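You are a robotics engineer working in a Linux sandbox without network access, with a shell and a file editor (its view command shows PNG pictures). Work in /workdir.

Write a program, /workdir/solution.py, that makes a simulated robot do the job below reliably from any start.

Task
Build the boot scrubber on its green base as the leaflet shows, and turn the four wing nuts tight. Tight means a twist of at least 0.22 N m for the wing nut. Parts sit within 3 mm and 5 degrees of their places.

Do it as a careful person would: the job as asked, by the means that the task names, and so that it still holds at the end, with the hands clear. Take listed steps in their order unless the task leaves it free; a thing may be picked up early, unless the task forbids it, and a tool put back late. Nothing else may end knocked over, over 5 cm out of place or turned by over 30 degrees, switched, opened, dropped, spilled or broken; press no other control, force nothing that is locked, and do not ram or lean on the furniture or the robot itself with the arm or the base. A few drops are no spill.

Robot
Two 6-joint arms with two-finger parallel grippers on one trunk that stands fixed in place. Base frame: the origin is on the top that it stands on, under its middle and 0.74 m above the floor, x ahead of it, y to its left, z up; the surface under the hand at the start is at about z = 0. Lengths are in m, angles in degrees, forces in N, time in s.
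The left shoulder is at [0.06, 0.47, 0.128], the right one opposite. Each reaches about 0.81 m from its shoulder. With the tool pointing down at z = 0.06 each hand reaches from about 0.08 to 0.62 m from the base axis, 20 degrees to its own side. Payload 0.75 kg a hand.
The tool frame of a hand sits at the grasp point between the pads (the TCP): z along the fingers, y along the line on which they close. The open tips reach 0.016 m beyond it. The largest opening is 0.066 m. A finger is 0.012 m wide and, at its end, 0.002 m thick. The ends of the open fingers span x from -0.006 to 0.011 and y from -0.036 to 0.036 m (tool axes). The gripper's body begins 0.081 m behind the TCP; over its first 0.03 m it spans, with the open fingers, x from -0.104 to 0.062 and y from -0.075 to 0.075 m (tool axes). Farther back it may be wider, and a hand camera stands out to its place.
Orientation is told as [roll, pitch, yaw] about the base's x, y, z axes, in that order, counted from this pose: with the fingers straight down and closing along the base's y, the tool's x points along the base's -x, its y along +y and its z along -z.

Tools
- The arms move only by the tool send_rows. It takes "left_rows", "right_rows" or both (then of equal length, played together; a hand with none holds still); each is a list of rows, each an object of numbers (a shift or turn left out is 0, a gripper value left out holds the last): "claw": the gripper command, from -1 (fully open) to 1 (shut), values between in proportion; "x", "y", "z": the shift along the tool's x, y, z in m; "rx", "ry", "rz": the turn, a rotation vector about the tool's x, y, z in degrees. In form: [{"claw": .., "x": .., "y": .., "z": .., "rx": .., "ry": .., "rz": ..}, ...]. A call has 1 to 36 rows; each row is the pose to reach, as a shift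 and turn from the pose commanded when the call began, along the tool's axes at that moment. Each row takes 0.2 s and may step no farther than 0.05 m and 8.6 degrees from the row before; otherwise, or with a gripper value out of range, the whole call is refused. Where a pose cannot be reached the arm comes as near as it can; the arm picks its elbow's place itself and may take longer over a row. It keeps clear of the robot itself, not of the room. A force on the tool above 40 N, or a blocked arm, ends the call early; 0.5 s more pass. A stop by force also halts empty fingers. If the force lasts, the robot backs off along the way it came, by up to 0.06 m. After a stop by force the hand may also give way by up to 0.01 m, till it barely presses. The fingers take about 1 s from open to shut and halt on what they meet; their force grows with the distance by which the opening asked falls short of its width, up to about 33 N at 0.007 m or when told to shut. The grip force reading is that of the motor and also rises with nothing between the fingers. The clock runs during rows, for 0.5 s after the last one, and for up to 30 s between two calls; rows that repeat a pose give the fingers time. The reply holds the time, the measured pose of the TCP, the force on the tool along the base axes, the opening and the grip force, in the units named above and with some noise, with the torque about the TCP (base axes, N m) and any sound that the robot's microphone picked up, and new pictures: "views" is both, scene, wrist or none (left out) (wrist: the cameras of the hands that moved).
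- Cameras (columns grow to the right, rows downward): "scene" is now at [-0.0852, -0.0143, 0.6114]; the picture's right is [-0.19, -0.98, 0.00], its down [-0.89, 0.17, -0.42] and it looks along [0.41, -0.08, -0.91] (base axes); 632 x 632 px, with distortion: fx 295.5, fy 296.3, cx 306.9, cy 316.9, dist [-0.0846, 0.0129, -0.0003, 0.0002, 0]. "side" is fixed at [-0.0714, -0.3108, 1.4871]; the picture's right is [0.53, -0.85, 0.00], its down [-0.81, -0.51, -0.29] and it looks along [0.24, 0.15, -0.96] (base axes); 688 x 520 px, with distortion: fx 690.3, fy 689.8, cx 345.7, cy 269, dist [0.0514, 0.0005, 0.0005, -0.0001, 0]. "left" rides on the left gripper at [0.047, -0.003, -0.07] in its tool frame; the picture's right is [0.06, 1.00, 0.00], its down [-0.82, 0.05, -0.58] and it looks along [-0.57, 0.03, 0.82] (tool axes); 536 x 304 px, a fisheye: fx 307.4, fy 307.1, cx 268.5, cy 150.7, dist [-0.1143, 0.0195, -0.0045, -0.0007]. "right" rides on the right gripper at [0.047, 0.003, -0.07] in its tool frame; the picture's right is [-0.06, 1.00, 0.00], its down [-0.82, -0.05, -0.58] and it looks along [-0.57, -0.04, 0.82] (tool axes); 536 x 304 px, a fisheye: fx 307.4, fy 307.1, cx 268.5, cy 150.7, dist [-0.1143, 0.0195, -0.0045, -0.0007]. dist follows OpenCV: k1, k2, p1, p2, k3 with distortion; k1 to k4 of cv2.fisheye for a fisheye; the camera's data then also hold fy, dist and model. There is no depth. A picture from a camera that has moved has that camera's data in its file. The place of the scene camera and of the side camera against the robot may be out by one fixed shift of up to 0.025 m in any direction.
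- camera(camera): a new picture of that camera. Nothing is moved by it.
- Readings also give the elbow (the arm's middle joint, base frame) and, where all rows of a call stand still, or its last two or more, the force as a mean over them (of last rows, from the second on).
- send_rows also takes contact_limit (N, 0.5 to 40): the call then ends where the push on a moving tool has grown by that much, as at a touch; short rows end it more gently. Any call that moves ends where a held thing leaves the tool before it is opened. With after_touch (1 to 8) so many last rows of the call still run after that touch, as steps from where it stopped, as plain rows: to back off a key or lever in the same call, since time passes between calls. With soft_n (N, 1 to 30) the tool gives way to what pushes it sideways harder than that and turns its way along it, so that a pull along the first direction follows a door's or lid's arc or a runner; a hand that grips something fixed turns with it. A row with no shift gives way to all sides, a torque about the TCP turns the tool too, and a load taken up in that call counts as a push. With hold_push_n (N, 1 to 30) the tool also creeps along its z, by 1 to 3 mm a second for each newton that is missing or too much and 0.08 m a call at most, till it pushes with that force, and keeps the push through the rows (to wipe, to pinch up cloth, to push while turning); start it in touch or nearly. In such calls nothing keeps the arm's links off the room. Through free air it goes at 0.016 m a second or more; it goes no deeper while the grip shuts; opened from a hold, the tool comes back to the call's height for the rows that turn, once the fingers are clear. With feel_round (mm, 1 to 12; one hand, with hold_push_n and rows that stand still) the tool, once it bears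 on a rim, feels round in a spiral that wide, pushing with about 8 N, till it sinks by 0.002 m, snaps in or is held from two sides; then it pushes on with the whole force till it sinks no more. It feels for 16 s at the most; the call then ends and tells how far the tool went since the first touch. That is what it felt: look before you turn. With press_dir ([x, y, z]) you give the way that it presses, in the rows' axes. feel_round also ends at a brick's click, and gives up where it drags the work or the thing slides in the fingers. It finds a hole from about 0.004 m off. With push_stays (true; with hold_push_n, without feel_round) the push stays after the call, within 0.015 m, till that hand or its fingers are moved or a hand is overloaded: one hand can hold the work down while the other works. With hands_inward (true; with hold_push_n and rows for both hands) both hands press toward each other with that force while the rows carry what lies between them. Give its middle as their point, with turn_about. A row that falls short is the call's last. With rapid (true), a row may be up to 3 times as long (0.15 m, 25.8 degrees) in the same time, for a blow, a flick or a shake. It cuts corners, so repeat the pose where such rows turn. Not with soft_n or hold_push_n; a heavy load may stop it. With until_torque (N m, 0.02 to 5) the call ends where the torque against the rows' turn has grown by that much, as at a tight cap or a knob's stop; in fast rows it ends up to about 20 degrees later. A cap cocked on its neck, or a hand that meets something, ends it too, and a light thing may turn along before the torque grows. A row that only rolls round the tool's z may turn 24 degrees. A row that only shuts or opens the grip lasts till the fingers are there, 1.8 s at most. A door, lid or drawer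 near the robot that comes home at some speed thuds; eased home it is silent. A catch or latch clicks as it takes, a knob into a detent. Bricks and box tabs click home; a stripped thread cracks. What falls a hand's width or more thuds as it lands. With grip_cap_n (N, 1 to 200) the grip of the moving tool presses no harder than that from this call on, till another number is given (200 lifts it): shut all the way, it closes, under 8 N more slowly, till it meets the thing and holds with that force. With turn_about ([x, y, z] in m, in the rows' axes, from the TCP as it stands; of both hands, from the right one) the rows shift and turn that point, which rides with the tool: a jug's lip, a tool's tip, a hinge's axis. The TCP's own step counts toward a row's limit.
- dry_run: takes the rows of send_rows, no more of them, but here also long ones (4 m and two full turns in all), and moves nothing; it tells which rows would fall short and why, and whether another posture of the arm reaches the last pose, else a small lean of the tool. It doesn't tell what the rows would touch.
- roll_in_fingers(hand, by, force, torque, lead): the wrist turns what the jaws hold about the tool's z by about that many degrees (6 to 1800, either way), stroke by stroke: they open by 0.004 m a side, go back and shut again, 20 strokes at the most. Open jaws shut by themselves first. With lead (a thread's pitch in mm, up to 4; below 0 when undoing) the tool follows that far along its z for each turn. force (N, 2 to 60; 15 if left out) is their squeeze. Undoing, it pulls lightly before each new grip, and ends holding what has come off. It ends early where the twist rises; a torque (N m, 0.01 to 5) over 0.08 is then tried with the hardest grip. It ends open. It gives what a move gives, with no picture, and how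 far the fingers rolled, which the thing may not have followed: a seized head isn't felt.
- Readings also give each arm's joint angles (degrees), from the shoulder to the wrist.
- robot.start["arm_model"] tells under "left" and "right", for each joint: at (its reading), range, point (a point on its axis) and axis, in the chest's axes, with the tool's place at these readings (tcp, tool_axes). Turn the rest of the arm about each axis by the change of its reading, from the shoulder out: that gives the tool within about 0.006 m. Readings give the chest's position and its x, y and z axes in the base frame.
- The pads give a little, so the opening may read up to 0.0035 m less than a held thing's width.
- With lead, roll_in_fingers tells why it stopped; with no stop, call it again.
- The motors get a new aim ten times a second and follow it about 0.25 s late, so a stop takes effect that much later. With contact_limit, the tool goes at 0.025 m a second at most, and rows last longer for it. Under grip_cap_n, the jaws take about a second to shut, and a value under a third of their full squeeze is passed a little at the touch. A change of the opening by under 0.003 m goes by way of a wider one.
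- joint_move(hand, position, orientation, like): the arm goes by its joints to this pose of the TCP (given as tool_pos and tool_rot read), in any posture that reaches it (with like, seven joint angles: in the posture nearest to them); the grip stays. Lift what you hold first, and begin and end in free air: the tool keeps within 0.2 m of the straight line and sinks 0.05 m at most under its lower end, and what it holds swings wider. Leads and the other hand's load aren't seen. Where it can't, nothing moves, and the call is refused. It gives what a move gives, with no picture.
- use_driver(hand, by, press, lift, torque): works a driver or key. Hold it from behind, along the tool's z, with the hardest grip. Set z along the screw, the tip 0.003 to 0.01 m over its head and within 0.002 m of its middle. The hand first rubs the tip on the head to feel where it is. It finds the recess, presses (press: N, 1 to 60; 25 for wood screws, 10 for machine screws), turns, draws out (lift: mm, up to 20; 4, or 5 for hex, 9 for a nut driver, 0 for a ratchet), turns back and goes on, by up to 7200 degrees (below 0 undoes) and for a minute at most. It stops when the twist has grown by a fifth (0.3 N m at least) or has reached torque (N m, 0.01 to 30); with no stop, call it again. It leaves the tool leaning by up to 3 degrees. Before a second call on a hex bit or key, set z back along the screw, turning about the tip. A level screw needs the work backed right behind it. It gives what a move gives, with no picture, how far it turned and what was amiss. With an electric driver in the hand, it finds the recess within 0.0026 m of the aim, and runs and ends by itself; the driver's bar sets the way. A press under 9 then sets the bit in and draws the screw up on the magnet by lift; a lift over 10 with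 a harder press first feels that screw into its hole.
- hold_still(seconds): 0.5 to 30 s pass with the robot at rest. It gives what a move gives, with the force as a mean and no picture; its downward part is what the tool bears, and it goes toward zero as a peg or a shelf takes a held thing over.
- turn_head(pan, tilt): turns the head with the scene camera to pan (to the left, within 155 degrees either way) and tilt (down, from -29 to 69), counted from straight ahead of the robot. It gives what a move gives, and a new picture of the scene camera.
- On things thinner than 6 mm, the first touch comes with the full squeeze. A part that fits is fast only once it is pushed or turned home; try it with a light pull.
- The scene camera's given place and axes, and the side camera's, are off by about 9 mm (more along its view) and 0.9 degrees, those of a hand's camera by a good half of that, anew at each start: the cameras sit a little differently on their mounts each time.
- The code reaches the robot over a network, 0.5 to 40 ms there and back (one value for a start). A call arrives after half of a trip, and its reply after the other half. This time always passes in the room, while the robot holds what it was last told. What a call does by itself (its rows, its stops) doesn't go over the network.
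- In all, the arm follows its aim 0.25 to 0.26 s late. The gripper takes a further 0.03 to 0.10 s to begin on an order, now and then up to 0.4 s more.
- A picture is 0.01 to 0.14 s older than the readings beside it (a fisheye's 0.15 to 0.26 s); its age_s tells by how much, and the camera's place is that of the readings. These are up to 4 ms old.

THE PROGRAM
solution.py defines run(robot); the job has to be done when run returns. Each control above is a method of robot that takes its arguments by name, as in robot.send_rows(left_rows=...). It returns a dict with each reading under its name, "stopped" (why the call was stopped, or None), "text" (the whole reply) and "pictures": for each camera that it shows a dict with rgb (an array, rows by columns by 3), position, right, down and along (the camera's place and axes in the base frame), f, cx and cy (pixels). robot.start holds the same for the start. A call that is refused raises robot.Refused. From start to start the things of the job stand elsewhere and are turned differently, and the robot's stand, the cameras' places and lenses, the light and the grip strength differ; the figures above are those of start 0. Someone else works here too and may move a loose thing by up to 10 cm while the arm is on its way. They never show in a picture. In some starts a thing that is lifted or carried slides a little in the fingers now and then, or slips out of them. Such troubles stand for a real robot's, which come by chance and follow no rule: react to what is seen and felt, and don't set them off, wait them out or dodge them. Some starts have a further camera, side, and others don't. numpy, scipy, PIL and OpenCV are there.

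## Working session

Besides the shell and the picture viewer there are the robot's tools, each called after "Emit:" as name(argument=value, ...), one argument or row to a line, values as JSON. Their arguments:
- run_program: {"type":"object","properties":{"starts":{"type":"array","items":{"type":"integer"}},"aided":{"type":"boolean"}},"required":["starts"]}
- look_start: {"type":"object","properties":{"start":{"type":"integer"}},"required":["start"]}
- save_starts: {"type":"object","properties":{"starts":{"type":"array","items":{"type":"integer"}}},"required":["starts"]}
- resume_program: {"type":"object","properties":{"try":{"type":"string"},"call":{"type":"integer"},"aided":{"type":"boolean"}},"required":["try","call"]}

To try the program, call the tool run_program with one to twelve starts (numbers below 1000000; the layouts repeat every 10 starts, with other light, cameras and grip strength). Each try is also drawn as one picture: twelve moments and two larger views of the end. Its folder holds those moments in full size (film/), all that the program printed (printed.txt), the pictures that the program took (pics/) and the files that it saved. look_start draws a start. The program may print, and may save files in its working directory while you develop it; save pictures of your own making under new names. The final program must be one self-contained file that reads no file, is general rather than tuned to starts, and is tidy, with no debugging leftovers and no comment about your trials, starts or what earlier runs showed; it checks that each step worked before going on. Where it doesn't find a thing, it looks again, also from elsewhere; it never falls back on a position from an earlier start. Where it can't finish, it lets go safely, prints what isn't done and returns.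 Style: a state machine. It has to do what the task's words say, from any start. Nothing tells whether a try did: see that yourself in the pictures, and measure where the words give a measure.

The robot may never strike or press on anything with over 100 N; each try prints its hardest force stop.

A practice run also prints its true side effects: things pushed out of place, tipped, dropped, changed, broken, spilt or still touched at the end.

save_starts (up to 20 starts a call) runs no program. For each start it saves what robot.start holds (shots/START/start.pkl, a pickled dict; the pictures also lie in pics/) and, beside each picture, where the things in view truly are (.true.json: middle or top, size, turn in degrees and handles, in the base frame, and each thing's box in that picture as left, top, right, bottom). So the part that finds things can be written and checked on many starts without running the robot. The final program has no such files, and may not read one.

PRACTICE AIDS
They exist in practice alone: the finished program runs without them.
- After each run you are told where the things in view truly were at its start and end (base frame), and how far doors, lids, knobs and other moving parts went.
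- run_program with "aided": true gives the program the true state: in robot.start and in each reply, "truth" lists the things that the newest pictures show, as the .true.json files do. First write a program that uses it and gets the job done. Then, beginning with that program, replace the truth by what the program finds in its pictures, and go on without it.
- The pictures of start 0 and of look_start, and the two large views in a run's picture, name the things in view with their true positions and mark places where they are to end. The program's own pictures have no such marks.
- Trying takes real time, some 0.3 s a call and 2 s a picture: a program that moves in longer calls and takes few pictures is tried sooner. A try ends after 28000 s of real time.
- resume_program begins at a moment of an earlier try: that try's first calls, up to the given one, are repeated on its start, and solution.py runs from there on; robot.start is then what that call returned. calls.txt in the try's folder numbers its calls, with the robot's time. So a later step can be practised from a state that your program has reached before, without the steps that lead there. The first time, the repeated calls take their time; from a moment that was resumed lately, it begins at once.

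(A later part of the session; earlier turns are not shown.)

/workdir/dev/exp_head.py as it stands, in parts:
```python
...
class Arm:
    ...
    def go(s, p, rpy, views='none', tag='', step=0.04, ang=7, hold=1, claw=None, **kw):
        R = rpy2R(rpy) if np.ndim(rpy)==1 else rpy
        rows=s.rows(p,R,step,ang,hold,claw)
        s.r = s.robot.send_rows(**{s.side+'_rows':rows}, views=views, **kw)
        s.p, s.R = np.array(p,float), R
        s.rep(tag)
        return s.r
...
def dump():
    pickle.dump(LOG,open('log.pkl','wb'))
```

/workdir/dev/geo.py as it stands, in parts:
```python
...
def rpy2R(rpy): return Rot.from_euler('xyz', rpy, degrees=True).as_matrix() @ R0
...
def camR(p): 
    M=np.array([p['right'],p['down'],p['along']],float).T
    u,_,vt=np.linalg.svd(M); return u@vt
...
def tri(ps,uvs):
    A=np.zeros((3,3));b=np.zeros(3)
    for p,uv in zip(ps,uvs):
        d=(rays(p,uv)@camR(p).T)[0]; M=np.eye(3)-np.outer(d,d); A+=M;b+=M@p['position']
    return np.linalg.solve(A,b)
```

Emit:
run_program(
  starts=[0],
  aided=true,
)

```text
start 0: the program ran to its end; ended at 14 s after 8 calls; force stops 0; side effects: none; picture: runs/002_start0/film.png
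truly, at the start (base frame, m): black sole brush middle [0.486, -0.126, 0.023], turned 177.0 degrees; red sole brush middle [0.396, 0.086, 0.023], turned -38.0 degrees; red sole brush middle [0.234, 0.274, 0.023], turned -96.0 degrees; black sole brush middle [0.109, 0.128, 0.023], turned -109.0 degrees; scraper bar middle [0.256, 0.362, 0.016], turned 6.0 degrees; yellow side brush middle [0.295, -0.352, 0.02], turned -97.0 degrees; cover strip middle [0.222, -0.554, 0.018], turned -91.0 degrees; scraper bar middle [0.512, 0.106, 0.016], turned -90.0 degrees; yellow side brush middle [0.292, -0.454, 0.02], turned -85.0 degrees; cover strip middle [0.221, -0.612, 0.018], turned -91.0 degrees; spacer tube middle [0.577, -0.102, 0.018], turned -14.0 degrees; spacer tube middle [0.473, -0.248, 0.018], turned -33.0 degrees; spacer tube middle [0.394, -0.607, 0.018], turned 157.0 degrees; spacer tube middle [0.416, -0.373, 0.018], turned -97.0 degrees; wing nut middle [0.274, -0.673, 0.01], turned 61.0 degrees; wing nut middle [0.44, -0.166, 0.01], turned 98.0 degrees
truly, at the end (base frame, m): black sole brush middle [0.486, -0.126, 0.023], turned 177.0 degrees; red sole brush middle [0.396, 0.086, 0.023], turned -38.0 degrees; red sole brush middle [0.234, 0.274, 0.023], turned -96.0 degrees; black sole brush middle [0.109, 0.128, 0.023], turned -109.0 degrees; scraper bar middle [0.256, 0.362, 0.016], turned 6.0 degrees; yellow side brush middle [0.295, -0.352, 0.02], turned -97.0 degrees; cover strip middle [0.222, -0.554, 0.018], turned -91.0 degrees; scraper bar middle [0.512, 0.106, 0.016], turned -90.0 degrees; yellow side brush middle [0.292, -0.454, 0.02], turned -85.0 degrees; cover strip middle [0.221, -0.612, 0.018], turned -91.0 degrees; spacer tube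 middle [0.577, -0.102, 0.018], turned -14.0 degrees; spacer tube middle [0.473, -0.248, 0.018], turned -33.0 degrees; spacer tube middle [0.394, -0.607, 0.018], turned 157.0 degrees; spacer tube middle [0.416, -0.373, 0.018], turned -97.0 degrees; wing nut middle [0.274, -0.673, 0.01], turned 61.0 degrees; wing nut middle [0.44, -0.166, 0.01], turned 98.0 degrees
es the last pose from here)', 'right hand would fall short': 'row 1 (row 1: the arm is stretched; short by 0.588 m and 0.0 degrees; no clear posture reaches the last pose from here)', 'truth': [{'name': 'black sole brush', 'centre': [0.486, -0.126, 0.023], 'size': [0.028, 0.17, 0.045], 'yaw': 177.0, 'tilt': 0, 'foot_top_z': [0.0, 0.045]}, {'name': 'red sole brush', 'centre': [0.396, 0.086, 0.023], 'size': [0.028, 0.17, 0.045], 'yaw': -38.0, 'tilt': 0, 'foot_top_z': [0.0, 0.045]}, {'name': 'red sole brush', 'centre': [0.234, 0.274, 0.023], 'size': [0.028, 0.17, 0.045], 'yaw': -96.0, 'tilt': 0, 'foot_top_z': [0.0, 0.045]}, {'name': 'black sole brush', 'centre': [0.109, 0.128, 0.023], 'size': [0.028, 0.17, 0.045], 'yaw': -109.0, 'tilt': 0, 'foot_top_z': [0.0, 0.045]}, {'name': 'scraper bar', 'centre': [0.256, 0.362, 0.016], 'size': [0.256, 0.026, 0.032], 'yaw': 6.0, 'tilt': 0, 'foot_top_z': [0.0, 0.032]}, {'name': 'yellow side brush', 'centre': [0.295, -0.352, 0.02], 'size': [0.063, 0.17, 0.04], 'yaw': -97.0, 'tilt': 0, 'foot_top_z': [0.0, 0.04]}, {'name': 'cover strip', 'centre': [0.222, -0.554, 0.018], 'size': [0.028, 0.17, 0.008], 'yaw': -91.0, 'tilt': 0, 'foot_top_z': [0.014, 0.022]}, {'name': 'scraper bar', 'centre': [0.512, 0.106, 0.016], 'size': [0.256, 0.026, 0.032], 'yaw': -90.0, 'tilt': 0, 'foot_top_z': [0.0, 0.032]}, {'name': 'yellow side brush', 'centre': [0.292, -0.454, 0.02], 'size': [0.063, 0.17, 0.04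], 'yaw': -85.0, 'tilt': 0, 'foot_top_z': [0.0, 0.04]}, {'name': 'cover strip', 'centre': [0.221, -0.612, 0.018], 'size': [0.028, 0.17, 0.008], 'yaw': -91.0, 'tilt': 0, 'foot_top_z': [0.014, 0.022]}, {'name': 'spacer tube', 'centre': [0.577, -0.102, 0.018], 'size': [0.023, 0.023, 0.035], 'yaw': -14.0, 'tilt': 0, 'foot_top_z': [0.0, 0.035]}, {'name': 'spacer tube', 'centre': [0.473, -0.248, 0.018], 'size': [0.023, 0.023, 0.035], 'yaw': -33.0, 'tilt': 0, 'foot_top_z': [0.0, 0.035]}, {'name': 'spacer tube', 'centre': [0.394, -0.607, 0.018], 'size': [0.023, 0.023, 0.035], 'yaw': 157.0, 'tilt': 0, 'foot_top_z': [0.0, 0.035]}, {'name': 'spacer tube', 'centre': [0.416, -0.373, 0.018], 'size': [0.023, 0.023, 0.035], 'yaw': -97.0, 'tilt': 0, 'foot_top_z': [0.0, 0.035]}, {'name': 'wing nut', 'centre': [0.274, -0.673, 0.01], 'size': [0.039, 0.018, 0.019], 'yaw': 61.0, 'tilt': 0, 'foot_top_z': [0.0, 0.019]}, {'name': 'wing nut', 'centre': [0.44, -0.166, 0.01], 'size': [0.039, 0.018, 0.019], 'yaw': 98.0, 'tilt': 0, 'foot_top_z': [0.0, 0.019]}], 'pictures': {}}
```

```bash
cd /workdir; ls -R runs/002_start0 | head -60; cut -c1-400 runs/002_start0/printed.txt; cat runs/002_start0/calls.txt | cut -c1-200
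```

```text
runs/002_start0:
calls.txt
film
film.png
log.pkl
pics
printed.txt
solution.py

runs/002_start0/film:
00_0s.png
01_0s.png
02_7s.png
03_7s.png
04_7s.png
05_7s.png
06_14s.png
07_14s.png
08_14s.png
09_14s.png
10_14s.png
11_14s.png

runs/002_start0/pics:
000_left.json
000_left.png
000_right.json
000_right.png
000_scene.json
000_scene.png
000_side.json
000_side.png
001_right.json
001_right.png
002_right.json
002_right.png
003_right.json
003_right.png
004_right.json
004_right.png
006_right.json
006_right.png
007_right.json
007_right.png
008_right.json
008_right.png
008_scene.json
008_scene.png
leaf right t 2.0 cmd [ 0.48 -0.5   0.27] err mm [ 1.3  0.6 -0.1] rot [ 0.2  0.7 -0.1] F [-4.8, 0.6, -4.0] T [-0.04, 0.0, -0.03] open 0.0659 0.0 stop None
leaf right t 3.3 cmd [ 0.48 -0.4   0.27] err mm [ 1.2 -2.7  1.2] rot [-0.   0.7  0.1] F [-4.9, -1.4, -3.2] T [0.02, -0.05, 0.06] open 0.0659 0.1 stop None
leaf right t 4.7 cmd [ 0.48 -0.3   0.27] err mm [ 0.9 -1.9 -0.4] rot [-0.4  0.7  0.1] F [-5.6, -2.4, -3.2] T [0.04, -0.03, 0.06] open 0.0659 0.0 stop None
time_s: 4.7
left_tool_pos: [0.3953, 0.4697, 0.2343]
left_tool_rot: [0.0, 1.2, 0.2]
left_wrist_force: [-1.9, 0.5, -0.4]
left_wrist_torque: [0.0, -0.05, -0.01]
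left_opening: 0.0659
left_gripper_force: 0.0
left_joint angles: [0.0, -3.8, 0.0, 93.3, 0.0, 91.8, 0.2]
left_elbow: [0.0991, 0.4698, 0.4309]
right_tool_pos: [0.4809, -0.3019, 0.2696]
right_tool_rot: [-0.4, -9.3, 0.2]
right_wrist_force: [-5.6, -2.4, -3.2]
right_wrist_torque: [0.04, -0.03, 0.06]
right_opening: 0.0659
right_gripper_force: 0.0
right_joint angles: [23.6, 14.0, 0.0, 64.0, -4.0, 93.5, 22.8]
right_elbow: [0.1799, -0.4179, 0.405]
right joints allow a turn about the tool's z of: [150.0, -190.0]
chest position: [0.0002, 0.0001, 0.128]
chest axes: [[1.0, 0.0, 0.0], [0.0, 1.0, 0.0], [0.0, 0.0, 1.0]]
head pan, tilt: [-10.8, 65.3]
7.446044206619263
base right t 6.6 cmd [ 0.3  -0.17  0.2 ] err mm [ 3.   0.7 -7.8] rot [-1.  -0.   0.4] F [4.0, 4.0, 1.6] T [-0.05, -0.01, 0.02] open 0.0659 0.1 stop None
base right t 8.5 cmd [ 0.3  -0.17  0.2 ] err mm [ 1.7 -0.9 -7.1] rot [-1.5  0.3 -0.3] F [2.4, 3.0, 0.5] T [-0.02, -0.01, -0.01] open 0.0659 0.1 stop None
base right t 10.9 cmd [ 0.3  -0.17  0.2 ] err mm [ 1.6 -0.8 -6.5] rot [-1.2  0.3 -0.5] F [2.3, 2.9, -0.3] T [0.02, 0.02, -0.04] open 0.0659 0.0 stop None
base right t 14.2 cmd [ 0.2  -0.17  0.2 ] err mm [ 2.7  1.  -4.2] rot [-0.8 -0.5 -0. ] F [1.9, 3.5, 1.6] T [-0.07, 0.06, 0.03] open 0.0659 0.0 stop None
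{'stopped': None, 'text': 'right hand would fall short: row 1 (row 1: the arm is stretched; short by 0.588 m and 0.0 degrees; no clear posture reaches the last pose from here)', 'right hand would fall short': 'row 1 (row 1: the arm is stretched; short by 0.588 m and 0.0 degrees; no clear posture reaches the last pose from here)', 'truth': [{'name': 'black sole brush', 'centre': [0.486, -0.126, 0.0
1 2.0 s send_rows
2 3.3 s send_rows
3 4.7 s send_rows
4 6.6 s send_rows
5 8.5 s send_rows
6 10.9 s send_rows
7 14.2 s send_rows
8 14.2 s dry_run
```

View /workdir/runs/002_start0/film.png

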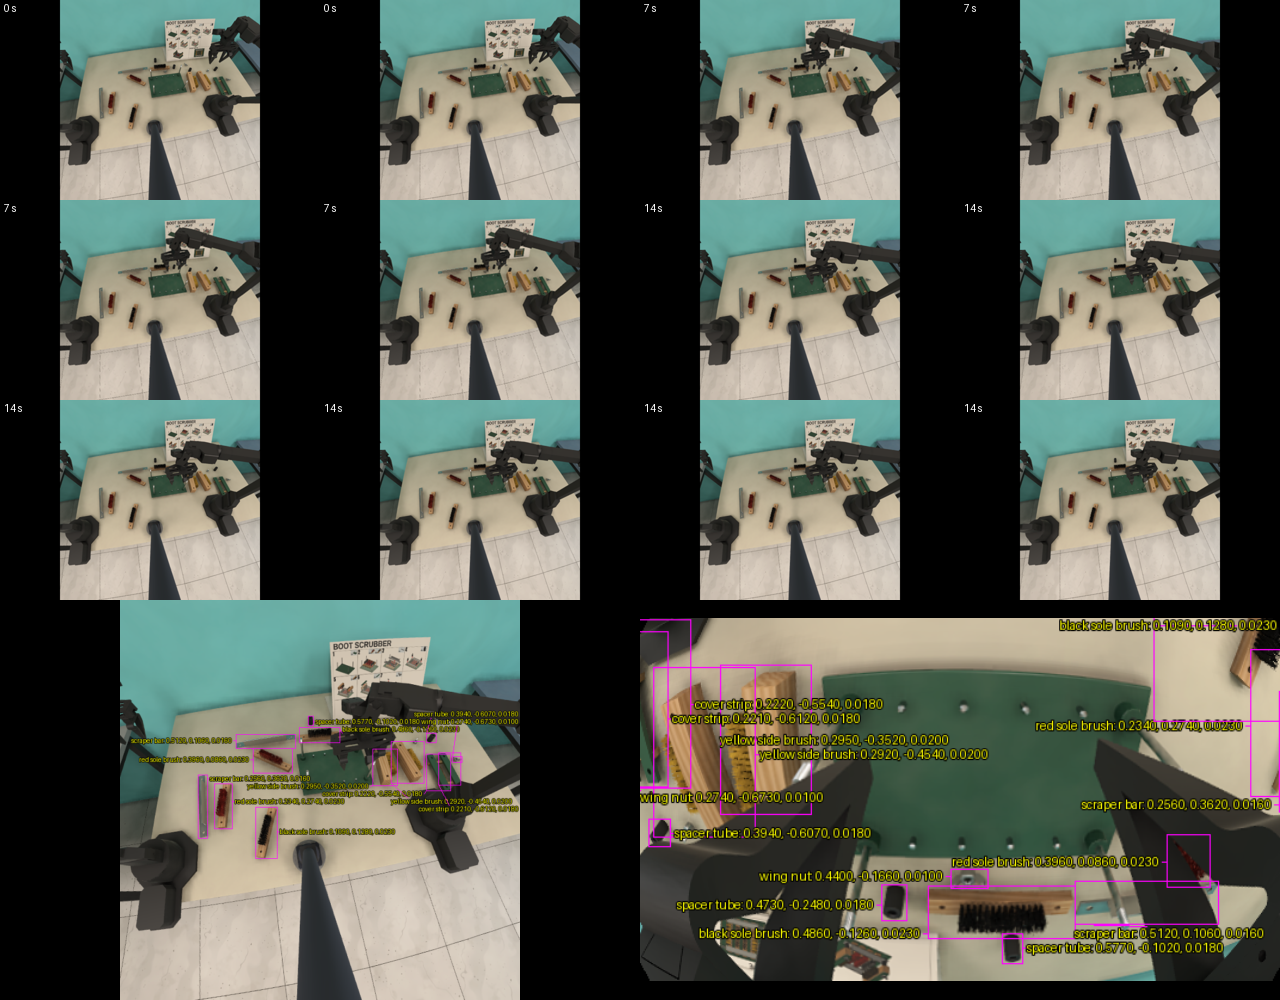

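```bash
cd /workdir; cat > dev/mont.py <<'EOF'
import sys,cv2,numpy as np
def mont(ims,out,cols=2,scale=1.0,rot=False,labels=None):
    L=[]
    for k,im in enumerate(ims):
        name=None
        if isinstance(im,str): name=im.split('/')[-1]; im=cv2.imread(im)
        if rot: im=im[::-1,::-1]
        im=cv2.resize(np.ascontiguousarray(im),None,fx=scale,fy=scale,interpolation=cv2.INTER_CUBIC if scale>1 else cv2.INTER_AREA)
        if labels: name=labels[k]
        if name: cv2.putText(im,name,(3,14),0,0.45,(0,255,255),1)
        L.append(im)
    h=max(i.shape[0] for i in L); w=max(i.shape[1] for i in L)
    rows=(len(L)+cols-1)//cols
    M=np.zeros((rows*h,cols*w,3),np.uint8)
    for k,i in enumerate(L): M[k//cols*h:k//cols*h+i.shape[0],k%cols*w:k%cols*w+i.shape[1]]=i
    cv2.imwrite(out,M)
if __name__=='__main__':
    a=sys.argv
    mont(a[5:],a[1],int(a[2]),float(a[3]),a[4]=='r')
EOF
python3 dev/mont.py v/m.png 2 1.7 r runs/002_start0/pics/00[1-7]_right.png
```

```text
(no output)
```

View /workdir/v/m.png

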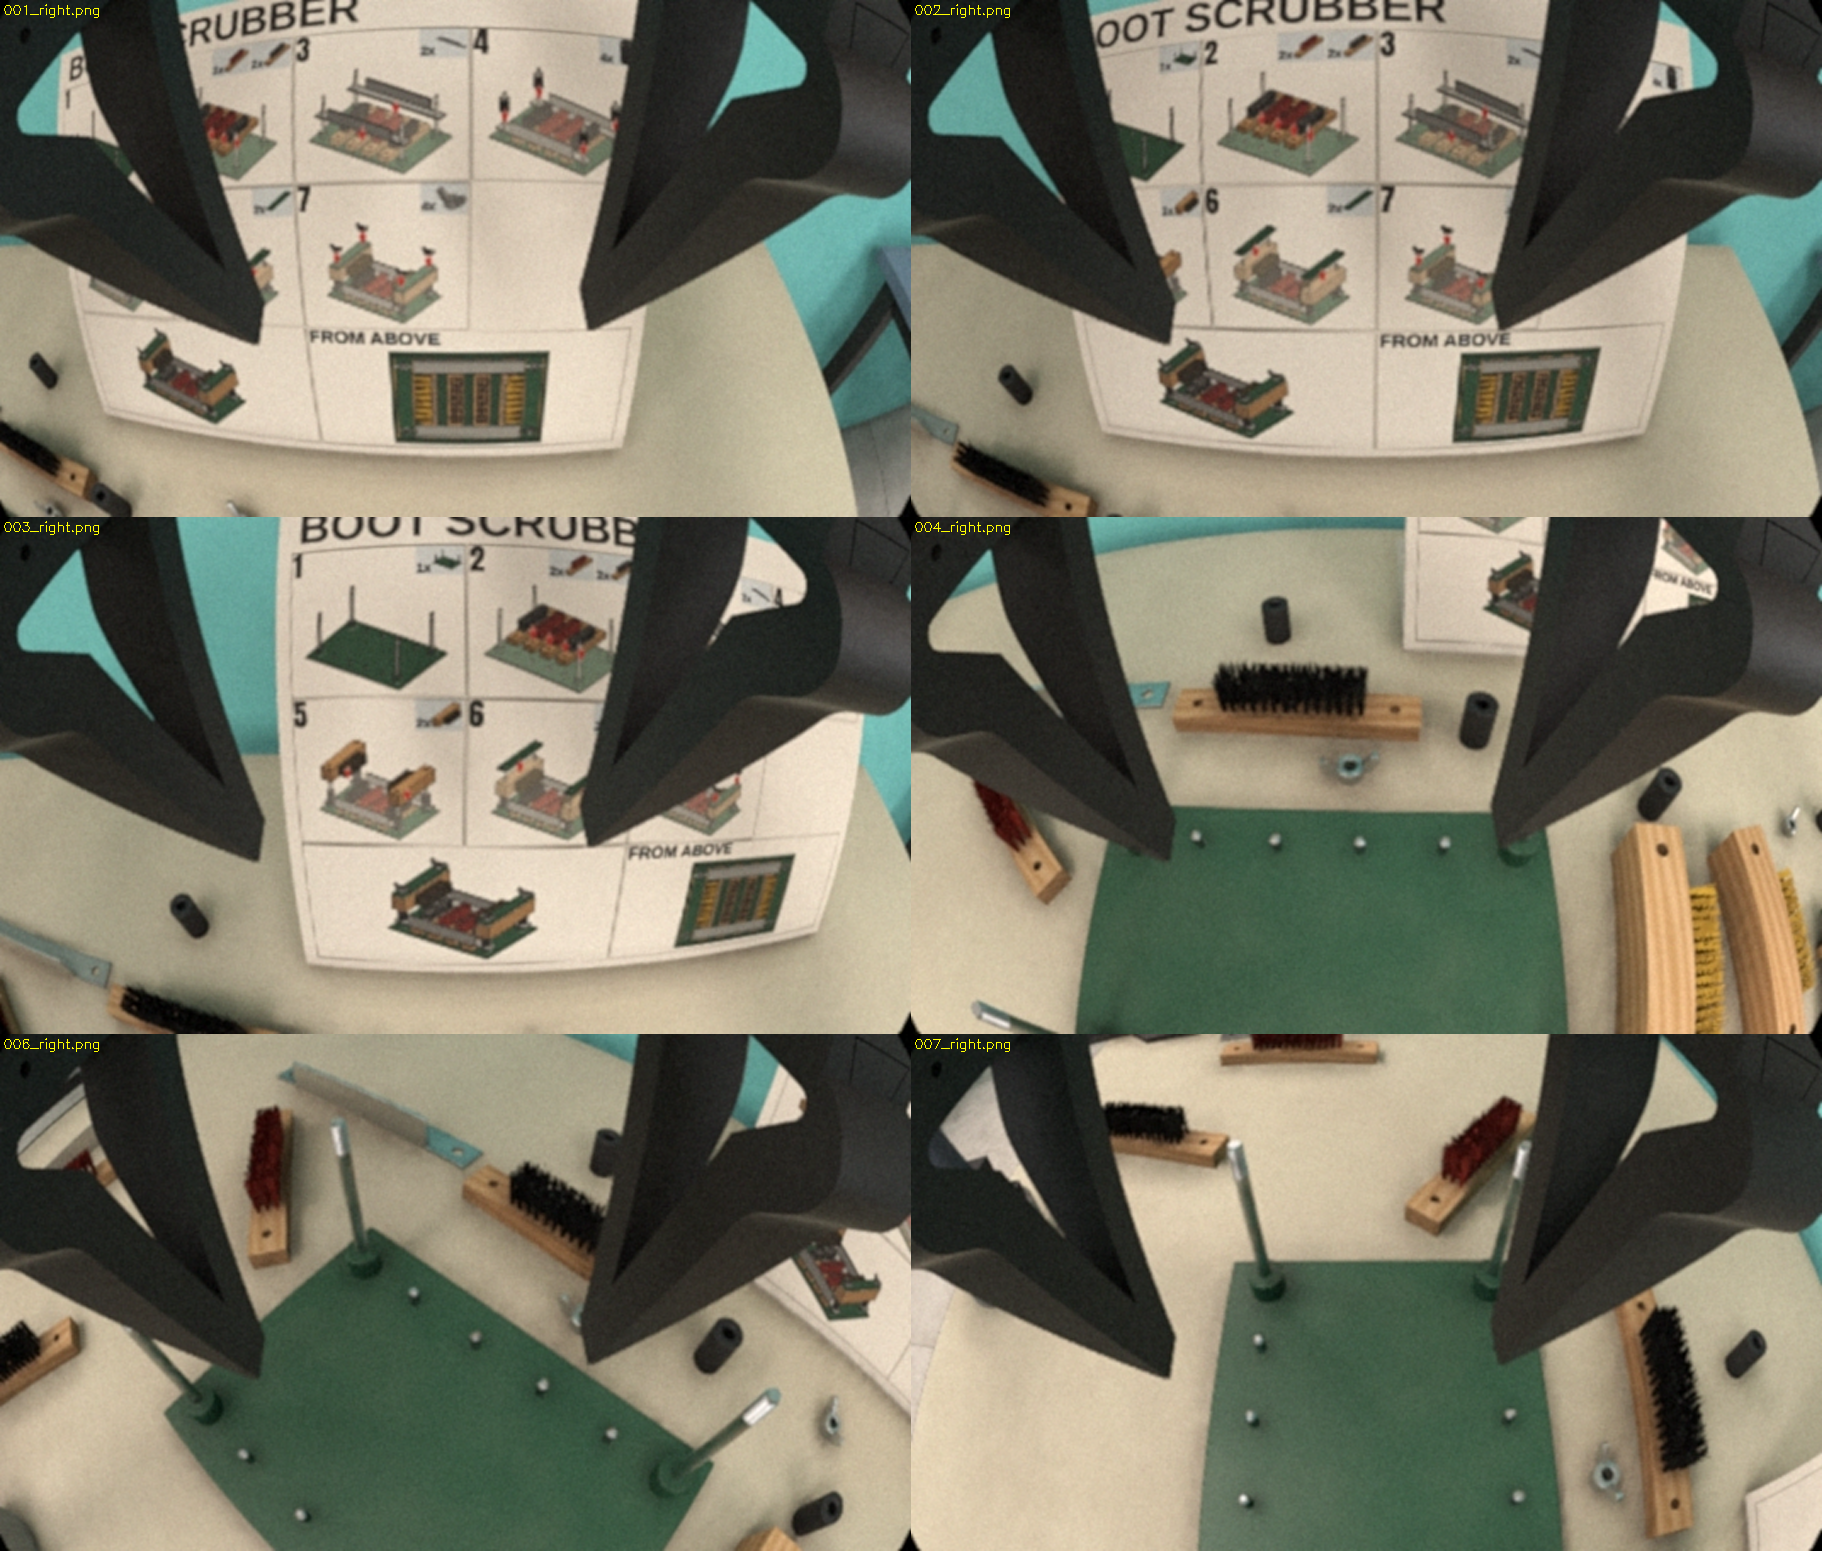

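```bash
cd /workdir/dev; python3 -c "
from geo import *
L=pickle.load(open('../runs/002_start0/log.pkl','rb'))
P=[l[4]['pictures']['right'] for l in L]
def f(u,v,k): return (535-(u-(k%2)*911)/1.7,303-(v-(k//2)*517)/1.7)
print('bl',tri([P[0],P[1],P[2]],[f(105,413,0),f(1103,431,1),f(308,962,2)]))
print('br',tri([P[0],P[1],P[2]],[f(623,446,0),f(1645,432,1),f(817,932,2)]))
print('3',tri([P[0],P[1]],[f(295,38,0),f(1380,32,1)]))
print('7',tri([P[0],P[1]],[f(297,186,0),f(1378,186,1)]))
print('6',tri([P[1],P[2]],[f(1204,187,1),f(468,700,2)]))
print('2',tri([P[1],P[2]],[f(1203,37,1),f(468,547,2)]))
print('from',tri([P[0],P[1],P[2]],[f(307,330,0),f(1377,329,1),f(628,845,2)]))
print(L[-1][4]['truth'][:2])
for l in L:
    r=l[4]; R=rpy2R(r['right_tool_rot']); p=r['pictures']['right']
    print(R.T@(p['position']-r['right_tool_pos']), Rot.from_matrix(R.T@camR(p)).as_rotvec(degrees=True))
"
cd /workdir; python3 -c "
import pickle,cv2,numpy as np,sys
sys.path.insert(0,'dev')
from mont import mont
ims=[]
for i in range(20):
    s=pickle.load(open(f'shots/{i}/start.pkl','rb'))
    ims.append(s['pictures']['side']['rgb'][...,::-1])
mont(ims[:10],'v/m.png',3,0.9)
"
```

```text
bl [ 0.57265859 -0.2050217   0.00472064]
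br [ 0.53994457 -0.61604751  0.01177953]
3 [ 0.69407646 -0.42398588  0.23472053]
7 [ 0.65406526 -0.42002004  0.15726264]
6 [ 0.65518185 -0.32016364  0.15686356]
2 [ 0.70031204 -0.32303898  0.23339374]
from [ 0.6037684  -0.41705095  0.08622744]
[{'name': 'black sole brush', 'centre': [0.486, -0.126, 0.023], 'size': [0.028, 0.17, 0.045], 'yaw': 177.0, 'tilt': 0, 'foot_top_z': [0.0, 0.045]}, {'name': 'red sole brush', 'centre': [0.396, 0.086, 0.023], 'size': [0.028, 0.17, 0.045], 'yaw': -38.0, 'tilt': 0, 'foot_top_z': [0.0, 0.045]}]
[ 0.04761492  0.00234263 -0.0700073 ] [-26.85938606 -28.58702448  90.22858262]
[ 0.04772201  0.00240192 -0.06993126] [-26.83353514 -28.57003437  90.20577788]
[ 0.04768374  0.00251418 -0.07014691] [-26.91594757 -28.57209556  90.20947991]
[ 0.0474758   0.00240931 -0.07005272] [-26.85218469 -28.58075222  90.27712108]
[ 0.04813641  0.00281181 -0.06986   ] [-26.88977517 -28.57897662  90.27792588]
[ 0.04750631  0.0030661  -0.07020541] [-26.79478792 -28.52552532  90.25222825]
[ 0.04768905  0.00241926 -0.07025946] [-26.81788867 -28.52678993  90.22285205]
```

View /workdir/v/m.png

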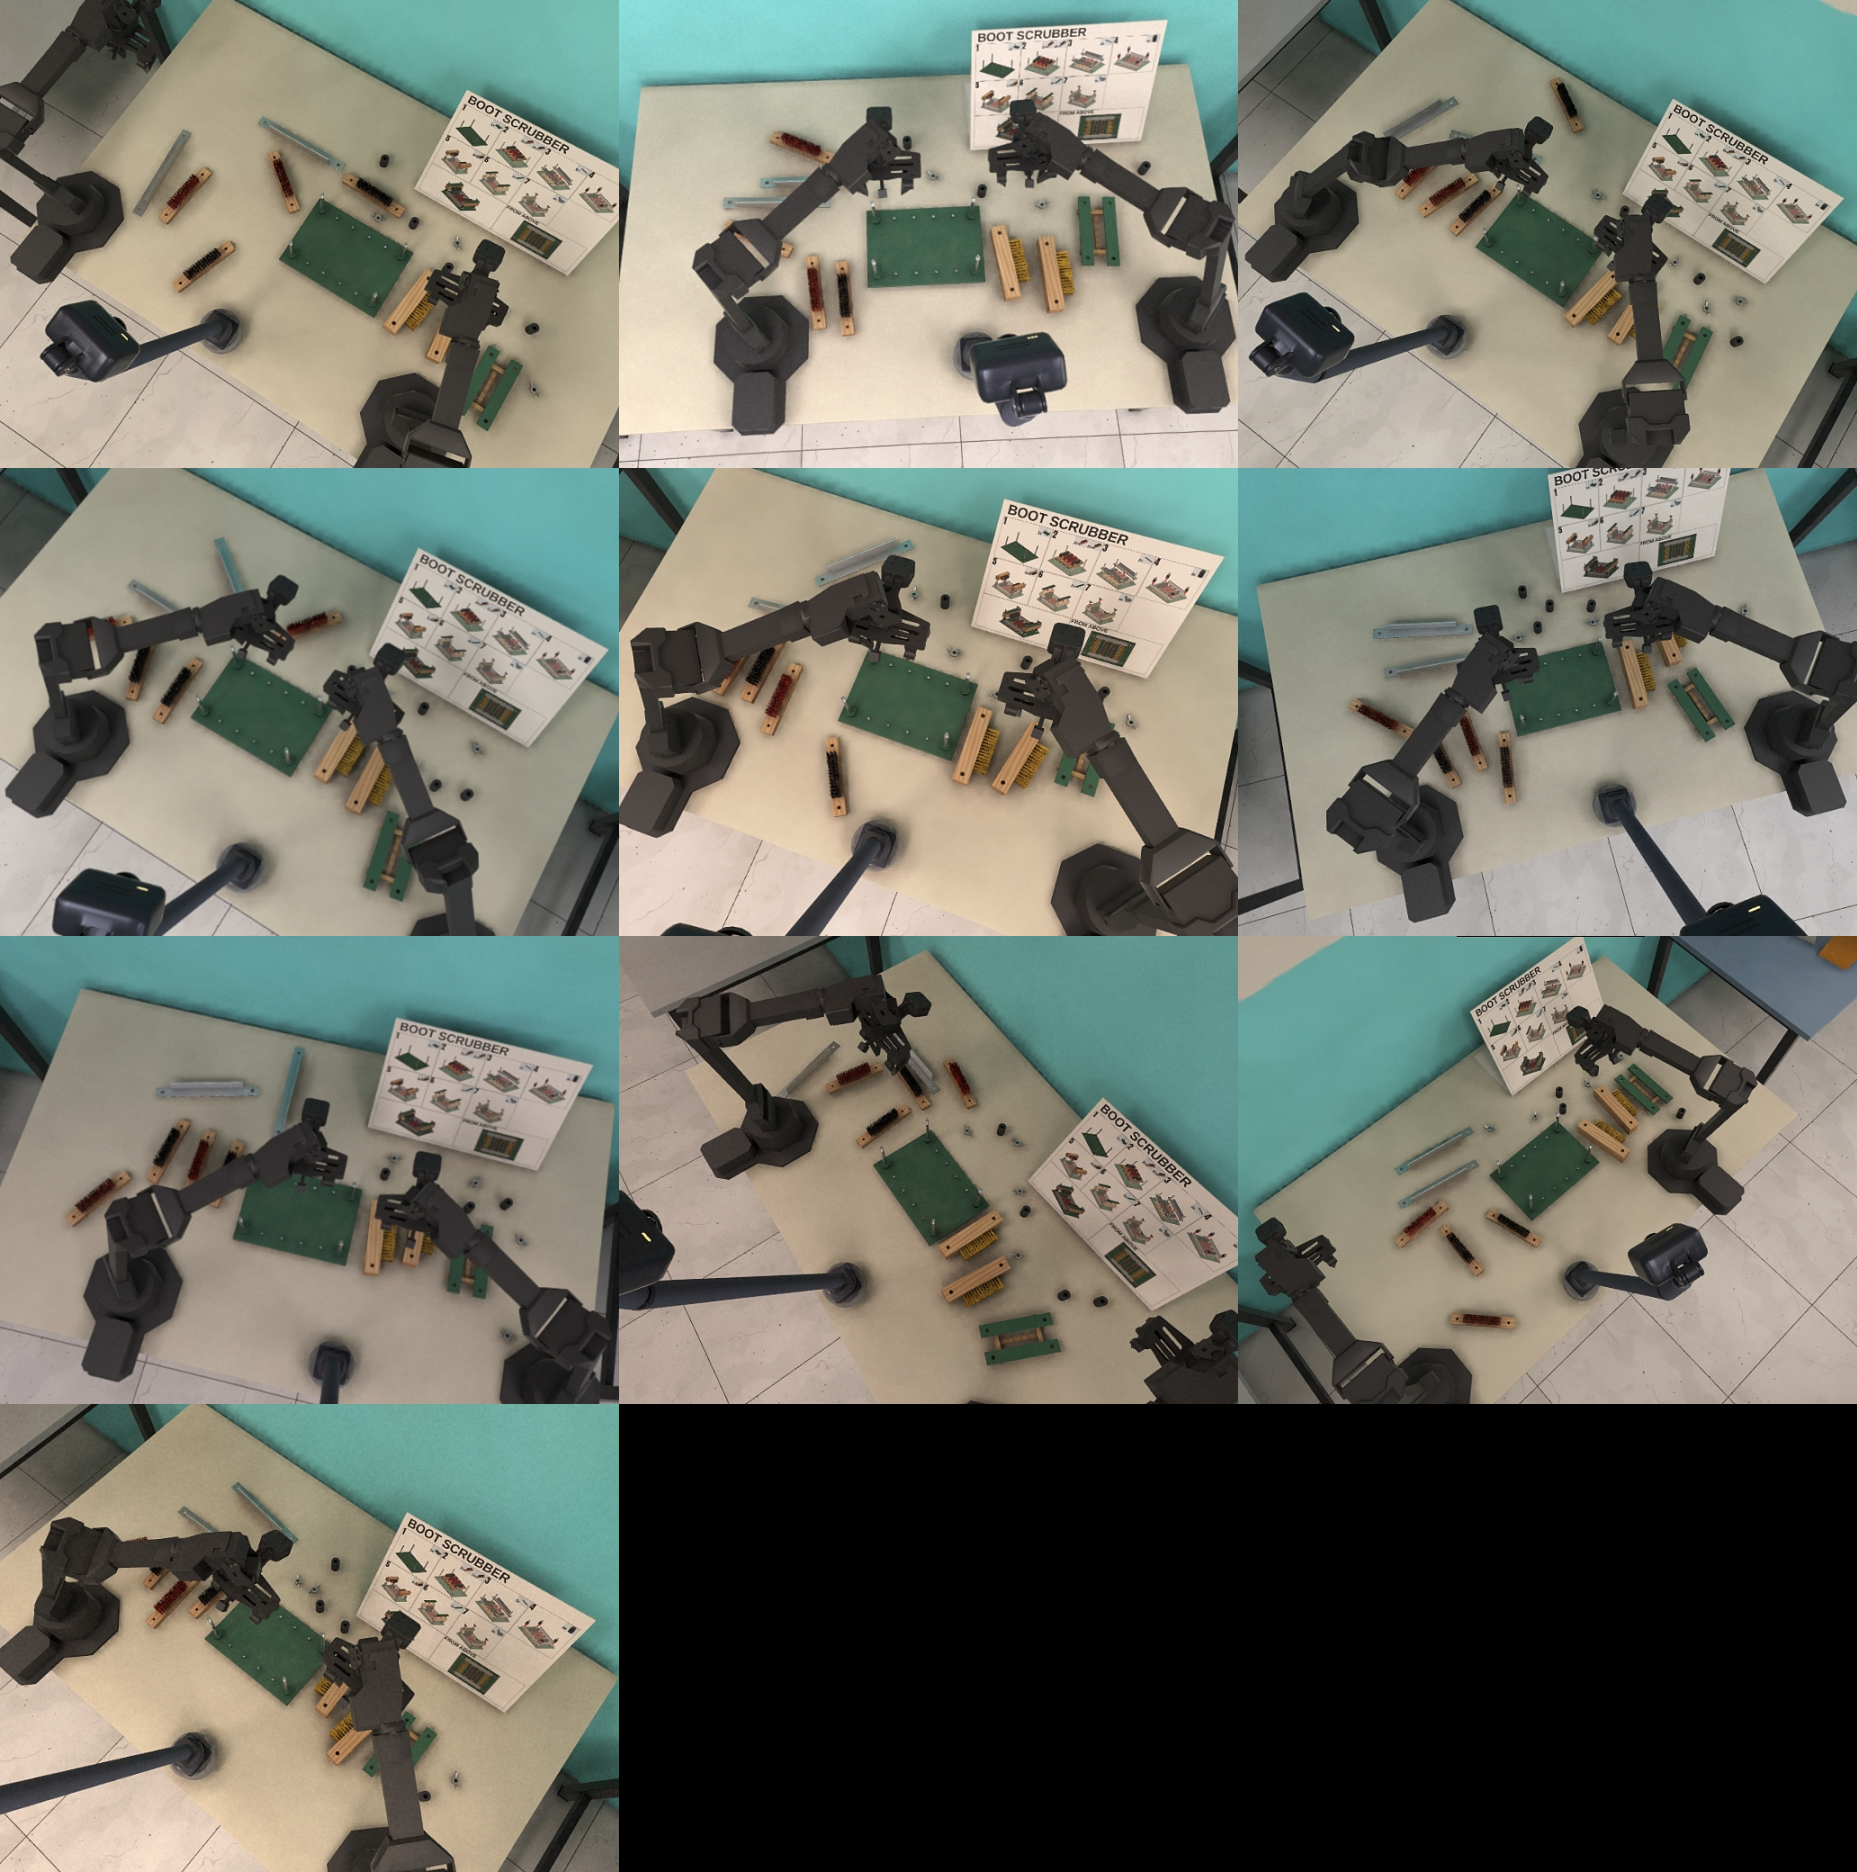

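```bash
cd /workdir/dev && cat > e2.py <<'EOF'
CAM=np.array([0.047,0,-0.07]); ALONG=np.array([-0.574,0,0.819])
def look(A,P,dist,rpy,tag,off=0.0):
    R=rpy2R(rpy)
    a=Rot.from_rotvec([0,off,0],degrees=True).apply(ALONG)
    p=np.asarray(P)-R@(a*dist+CAM)
    print(p)
    return A.go(p,rpy,views='wrist',tag=tag,hold=2)
def run(robot):
    R=Arm(robot,'right'); L=Arm(robot,'left')
    def leaf(u,v): # u along the bottom edge, v up the sheet
        return np.array([0.573,-0.205,0.005])+u*np.array([-0.075,-0.997,0])+v*np.array([0.51,-0.04,0.86])
    for u,v in [(0.16,0.215),(0.26,0.215),(0.36,0.215),(0.26,0.125),(0.16,0.125),(0.06,0.125),(0.11,0.05),(0.31,0.05)]:
        look(R,leaf(u,v),0.14,[0,-25,-4],'leaf',off=8)
    R.go([0.35,-0.4,0.2],[0,0,0])
    # parts
    for P,yaws in [((0.295,-0.352,0.02),(0,90)),((0.222,-0.583,0.018),(0,-90)),((0.274,-0.673,0.01),(-90,-30)),((0.394,-0.607,0.018),(0,))]:
        for y in yaws:
            look(R,P,0.17,[0,0,y],'part',off=5)
    R.go([0.35,-0.4,0.25],[0,0,0])
    for P,yaws in [((0.256,0.362,0.016),(-84,)),((0.356,0.372,0.016),(-84,6)),((0.396,0.086,0.023),(-38,-128+90-45)),((0.512,0.106,0.016),(0,)),((0.512,0.206,0.016),(-90,))]:
        for y in yaws:
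            look(L,P,0.17,[0,0,y],'part',off=5)
    dump()
EOF
cat exp_head.py e2.py > ../solution.py
```

```text
(no output)
```

Emit:
run_program(
  starts=[0],
)

```text
start 0: the program ran to its end; ended at 57 s after 24 calls; force stops 0; side effects: none; picture: runs/003_start0/film.png
truly, at the start (base frame, m): black sole brush middle [0.486, -0.126, 0.023], turned 177.0 degrees; red sole brush middle [0.396, 0.086, 0.023], turned -38.0 degrees; red sole brush middle [0.234, 0.274, 0.023], turned -96.0 degrees; black sole brush middle [0.109, 0.128, 0.023], turned -109.0 degrees; scraper bar middle [0.256, 0.362, 0.016], turned 6.0 degrees; yellow side brush middle [0.295, -0.352, 0.02], turned -97.0 degrees; cover strip middle [0.222, -0.554, 0.018], turned -91.0 degrees; scraper bar middle [0.512, 0.106, 0.016], turned -90.0 degrees; yellow side brush middle [0.292, -0.454, 0.02], turned -85.0 degrees; cover strip middle [0.221, -0.612, 0.018], turned -91.0 degrees; spacer tube middle [0.577, -0.102, 0.018], turned -14.0 degrees; spacer tube middle [0.473, -0.248, 0.018], turned -33.0 degrees; spacer tube middle [0.394, -0.607, 0.018], turned 157.0 degrees; spacer tube middle [0.416, -0.373, 0.018], turned -97.0 degrees; wing nut middle [0.274, -0.673, 0.01], turned 61.0 degrees; wing nut middle [0.44, -0.166, 0.01], turned 98.0 degrees
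truly, at the end (base frame, m): black sole brush middle [0.486, -0.126, 0.023], turned 177.0 degrees; red sole brush middle [0.396, 0.086, 0.023], turned -38.0 degrees; red sole brush middle [0.234, 0.274, 0.023], turned -96.0 degrees; black sole brush middle [0.109, 0.128, 0.023], turned -109.0 degrees; scraper bar middle [0.256, 0.362, 0.016], turned 6.0 degrees; yellow side brush middle [0.295, -0.352, 0.02], turned -97.0 degrees; cover strip middle [0.222, -0.554, 0.018], turned -91.0 degrees; scraper bar middle [0.512, 0.106, 0.016], turned -90.0 degrees; yellow side brush middle [0.292, -0.454, 0.02], turned -85.0 degrees; cover strip middle [0.221, -0.612, 0.018], turned -91.0 degrees; spacer tube middle [0.577, -0.102, 0.018], turned -14.0 degrees; spacer tube middle [0.473, -0.248, 0.018], turned -33.0 degrees; spacer tube middle [0.394, -0.607, 0.018], turned 157.0 degrees; spacer tube middle [0.416, -0.373, 0.018], turned -97.0 degrees; wing nut middle [0.274, -0.673, 0.01], turned 61.0 degrees; wing nut middle [0.44, -0.166, 0.01], turned 98.0 degrees
 [-4.0, -0.7, -0.7] T [0.0, 0.05, -0.07] open 0.0659 0.0 stop None
[ 0.1839 -0.583   0.0952]
part right t 25.1 cmd [ 0.1839 -0.583   0.0952] err mm [ 0.274   1.4    -1.6048] rot [ 0.7 -0.4  0.4] F [-0.5, 0.4, 0.1] T [0.0, 0.03, 0.01] open 0.0659 0.1 stop None
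[ 0.222  -0.5449  0.0952]
part right t 28.6 cmd [ 0.222  -0.5449  0.0952] err mm [-3.1     1.426  -1.6048] rot [0.6 0.1 0.1] F [-2.5, 0.9, -1.8] T [0.03, 0.01, 0.02] open 0.0659 0.0 stop None
[ 0.274  -0.6349  0.0872]
part right t 30.1 cmd [ 0.274  -0.6349  0.0872] err mm [-0.3     4.926  -1.9048] rot [0.8 0.1 0. ] F [-3.5, 3.0, -1.0] T [0.01, -0.02, -0.07] open 0.0659 0.1 stop None
[ 0.241  -0.654   0.0872]
part right t 32.9 cmd [ 0.241  -0.654   0.0872] err mm [ 3.873   2.263  -1.6048] rot [ 0.9 -0.1 -0.1] F [3.6, -1.6, 0.5] T [0.0, 0.05, -0.03] open 0.0659 0.0 stop None
[ 0.3559 -0.607   0.0952]
part right t 34.8 cmd [ 0.3559 -0.607   0.0952] err mm [-4.526   2.4     0.7952] rot [ 0.7 -0.  -0.6] F [-3.3, 1.5, -1.1] T [0.0, -0.05, -0.07] open 0.0659 0.0 stop None
 right t 37.0 cmd [ 0.35 -0.4   0.25] err mm [-3.5 -0.4 -1. ] rot [-0.1  0.4 -0.1] F [-2.8, -0.8, -2.5] T [0.04, -0.08, 0.05] open 0.0659 0.0 stop None
[0.252  0.3999 0.0932]
part left t 40.5 cmd [0.252  0.3999 0.0932] err mm [2.8798 1.7346 0.4952] rot [ 0.1 -0.4  0.8] F [1.9, -0.6, 0.4] T [0.02, 0.07, 0.08] open 0.0659 0.0 stop None
[0.352  0.4099 0.0932]
part left t 42.0 cmd [0.352  0.4099 0.0932] err mm [-3.1202  2.1346 -0.7048] rot [ 0.3 -0.1  0.2] F [-3.0, 1.4, 0.4] T [0.0, -0.06, 0.05] open 0.0659 0.2 stop None
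[0.3181 0.368  0.0932]
part left t 45.5 cmd [0.3181 0.368  0.0932] err mm [3.1654 1.9798 0.3952] rot [ 0.3 -0.1  0.3] F [3.3, 0.2, -0.9] T [0.0, 0.02, 0.01] open 0.0659 0.1 stop None
[0.366  0.1094 0.1002]
part left t 47.9 cmd [0.366  0.1094 0.1002] err mm [ 0.9027  5.8593 -3.2048] rot [ 1.  -0.   0.4] F [-3.6, 4.3, -0.9] T [-0.02, -0.02, 0.06] open 0.0659 0.1 stop None
[0.3914 0.1238 0.1002]
part left t 50.2 cmd [0.3914 0.1238 0.1002] err mm [-2.0599  1.6098 -3.6048] rot [ 1.  -0.1  0.3] F [-3.1, 4.3, -0.3] T [0.01, -0.04, 0.04] open 0.0659 0.0 stop None
[0.4739 0.106  0.0932]
part left t 53.5 cmd [0.4739 0.106  0.0932] err mm [-1.026   0.7    -1.2048] rot [ 0.8 -0.1 -0.9] F [-6.9, 6.0, -1.4] T [-0.04, -0.05, -0.02] open 0.0659 0.1 stop None
[0.512  0.2441 0.0932]
part left t 57.1 cmd [0.512  0.2441 0.0932] err mm [  1.5     -1.074  -10.4048] rot [1.1 0.7 0.1] F [6.2, -3.9, -0.2] T [0.03, 0.06, 0.08] open 0.0659 0.1 stop None
```

```bash
cd /workdir; ls runs/003_start0/pics/*.png | head -50; python3 dev/mont.py v/m.png 2 1.8 r $(ls runs/003_start0/pics/*_right.png | sed -n 2,9p);  python3 dev/mont.py v/m2.png 2 1.8 r $(ls runs/003_start0/pics/*_right.png | sed -n 10,17p); python3 dev/mont.py v/m3.png 2 1.8 r $(ls runs/003_start0/pics/*_left.png | sed -n 2,9p)
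```

```text
runs/003_start0/pics/000_left.png
runs/003_start0/pics/000_right.png
runs/003_start0/pics/000_scene.png
runs/003_start0/pics/000_side.png
runs/003_start0/pics/001_right.png
runs/003_start0/pics/002_right.png
runs/003_start0/pics/003_right.png
runs/003_start0/pics/005_right.png
runs/003_start0/pics/006_right.png
runs/003_start0/pics/007_right.png
runs/003_start0/pics/008_right.png
runs/003_start0/pics/010_right.png
runs/003_start0/pics/012_right.png
runs/003_start0/pics/014_right.png
runs/003_start0/pics/015_right.png
runs/003_start0/pics/017_right.png
runs/003_start0/pics/018_right.png
runs/003_start0/pics/020_right.png
runs/003_start0/pics/021_right.png
runs/003_start0/pics/024_left.png
runs/003_start0/pics/025_left.png
runs/003_start0/pics/027_left.png
runs/003_start0/pics/028_left.png
runs/003_start0/pics/030_left.png
runs/003_start0/pics/031_left.png
runs/003_start0/pics/033_left.png
```

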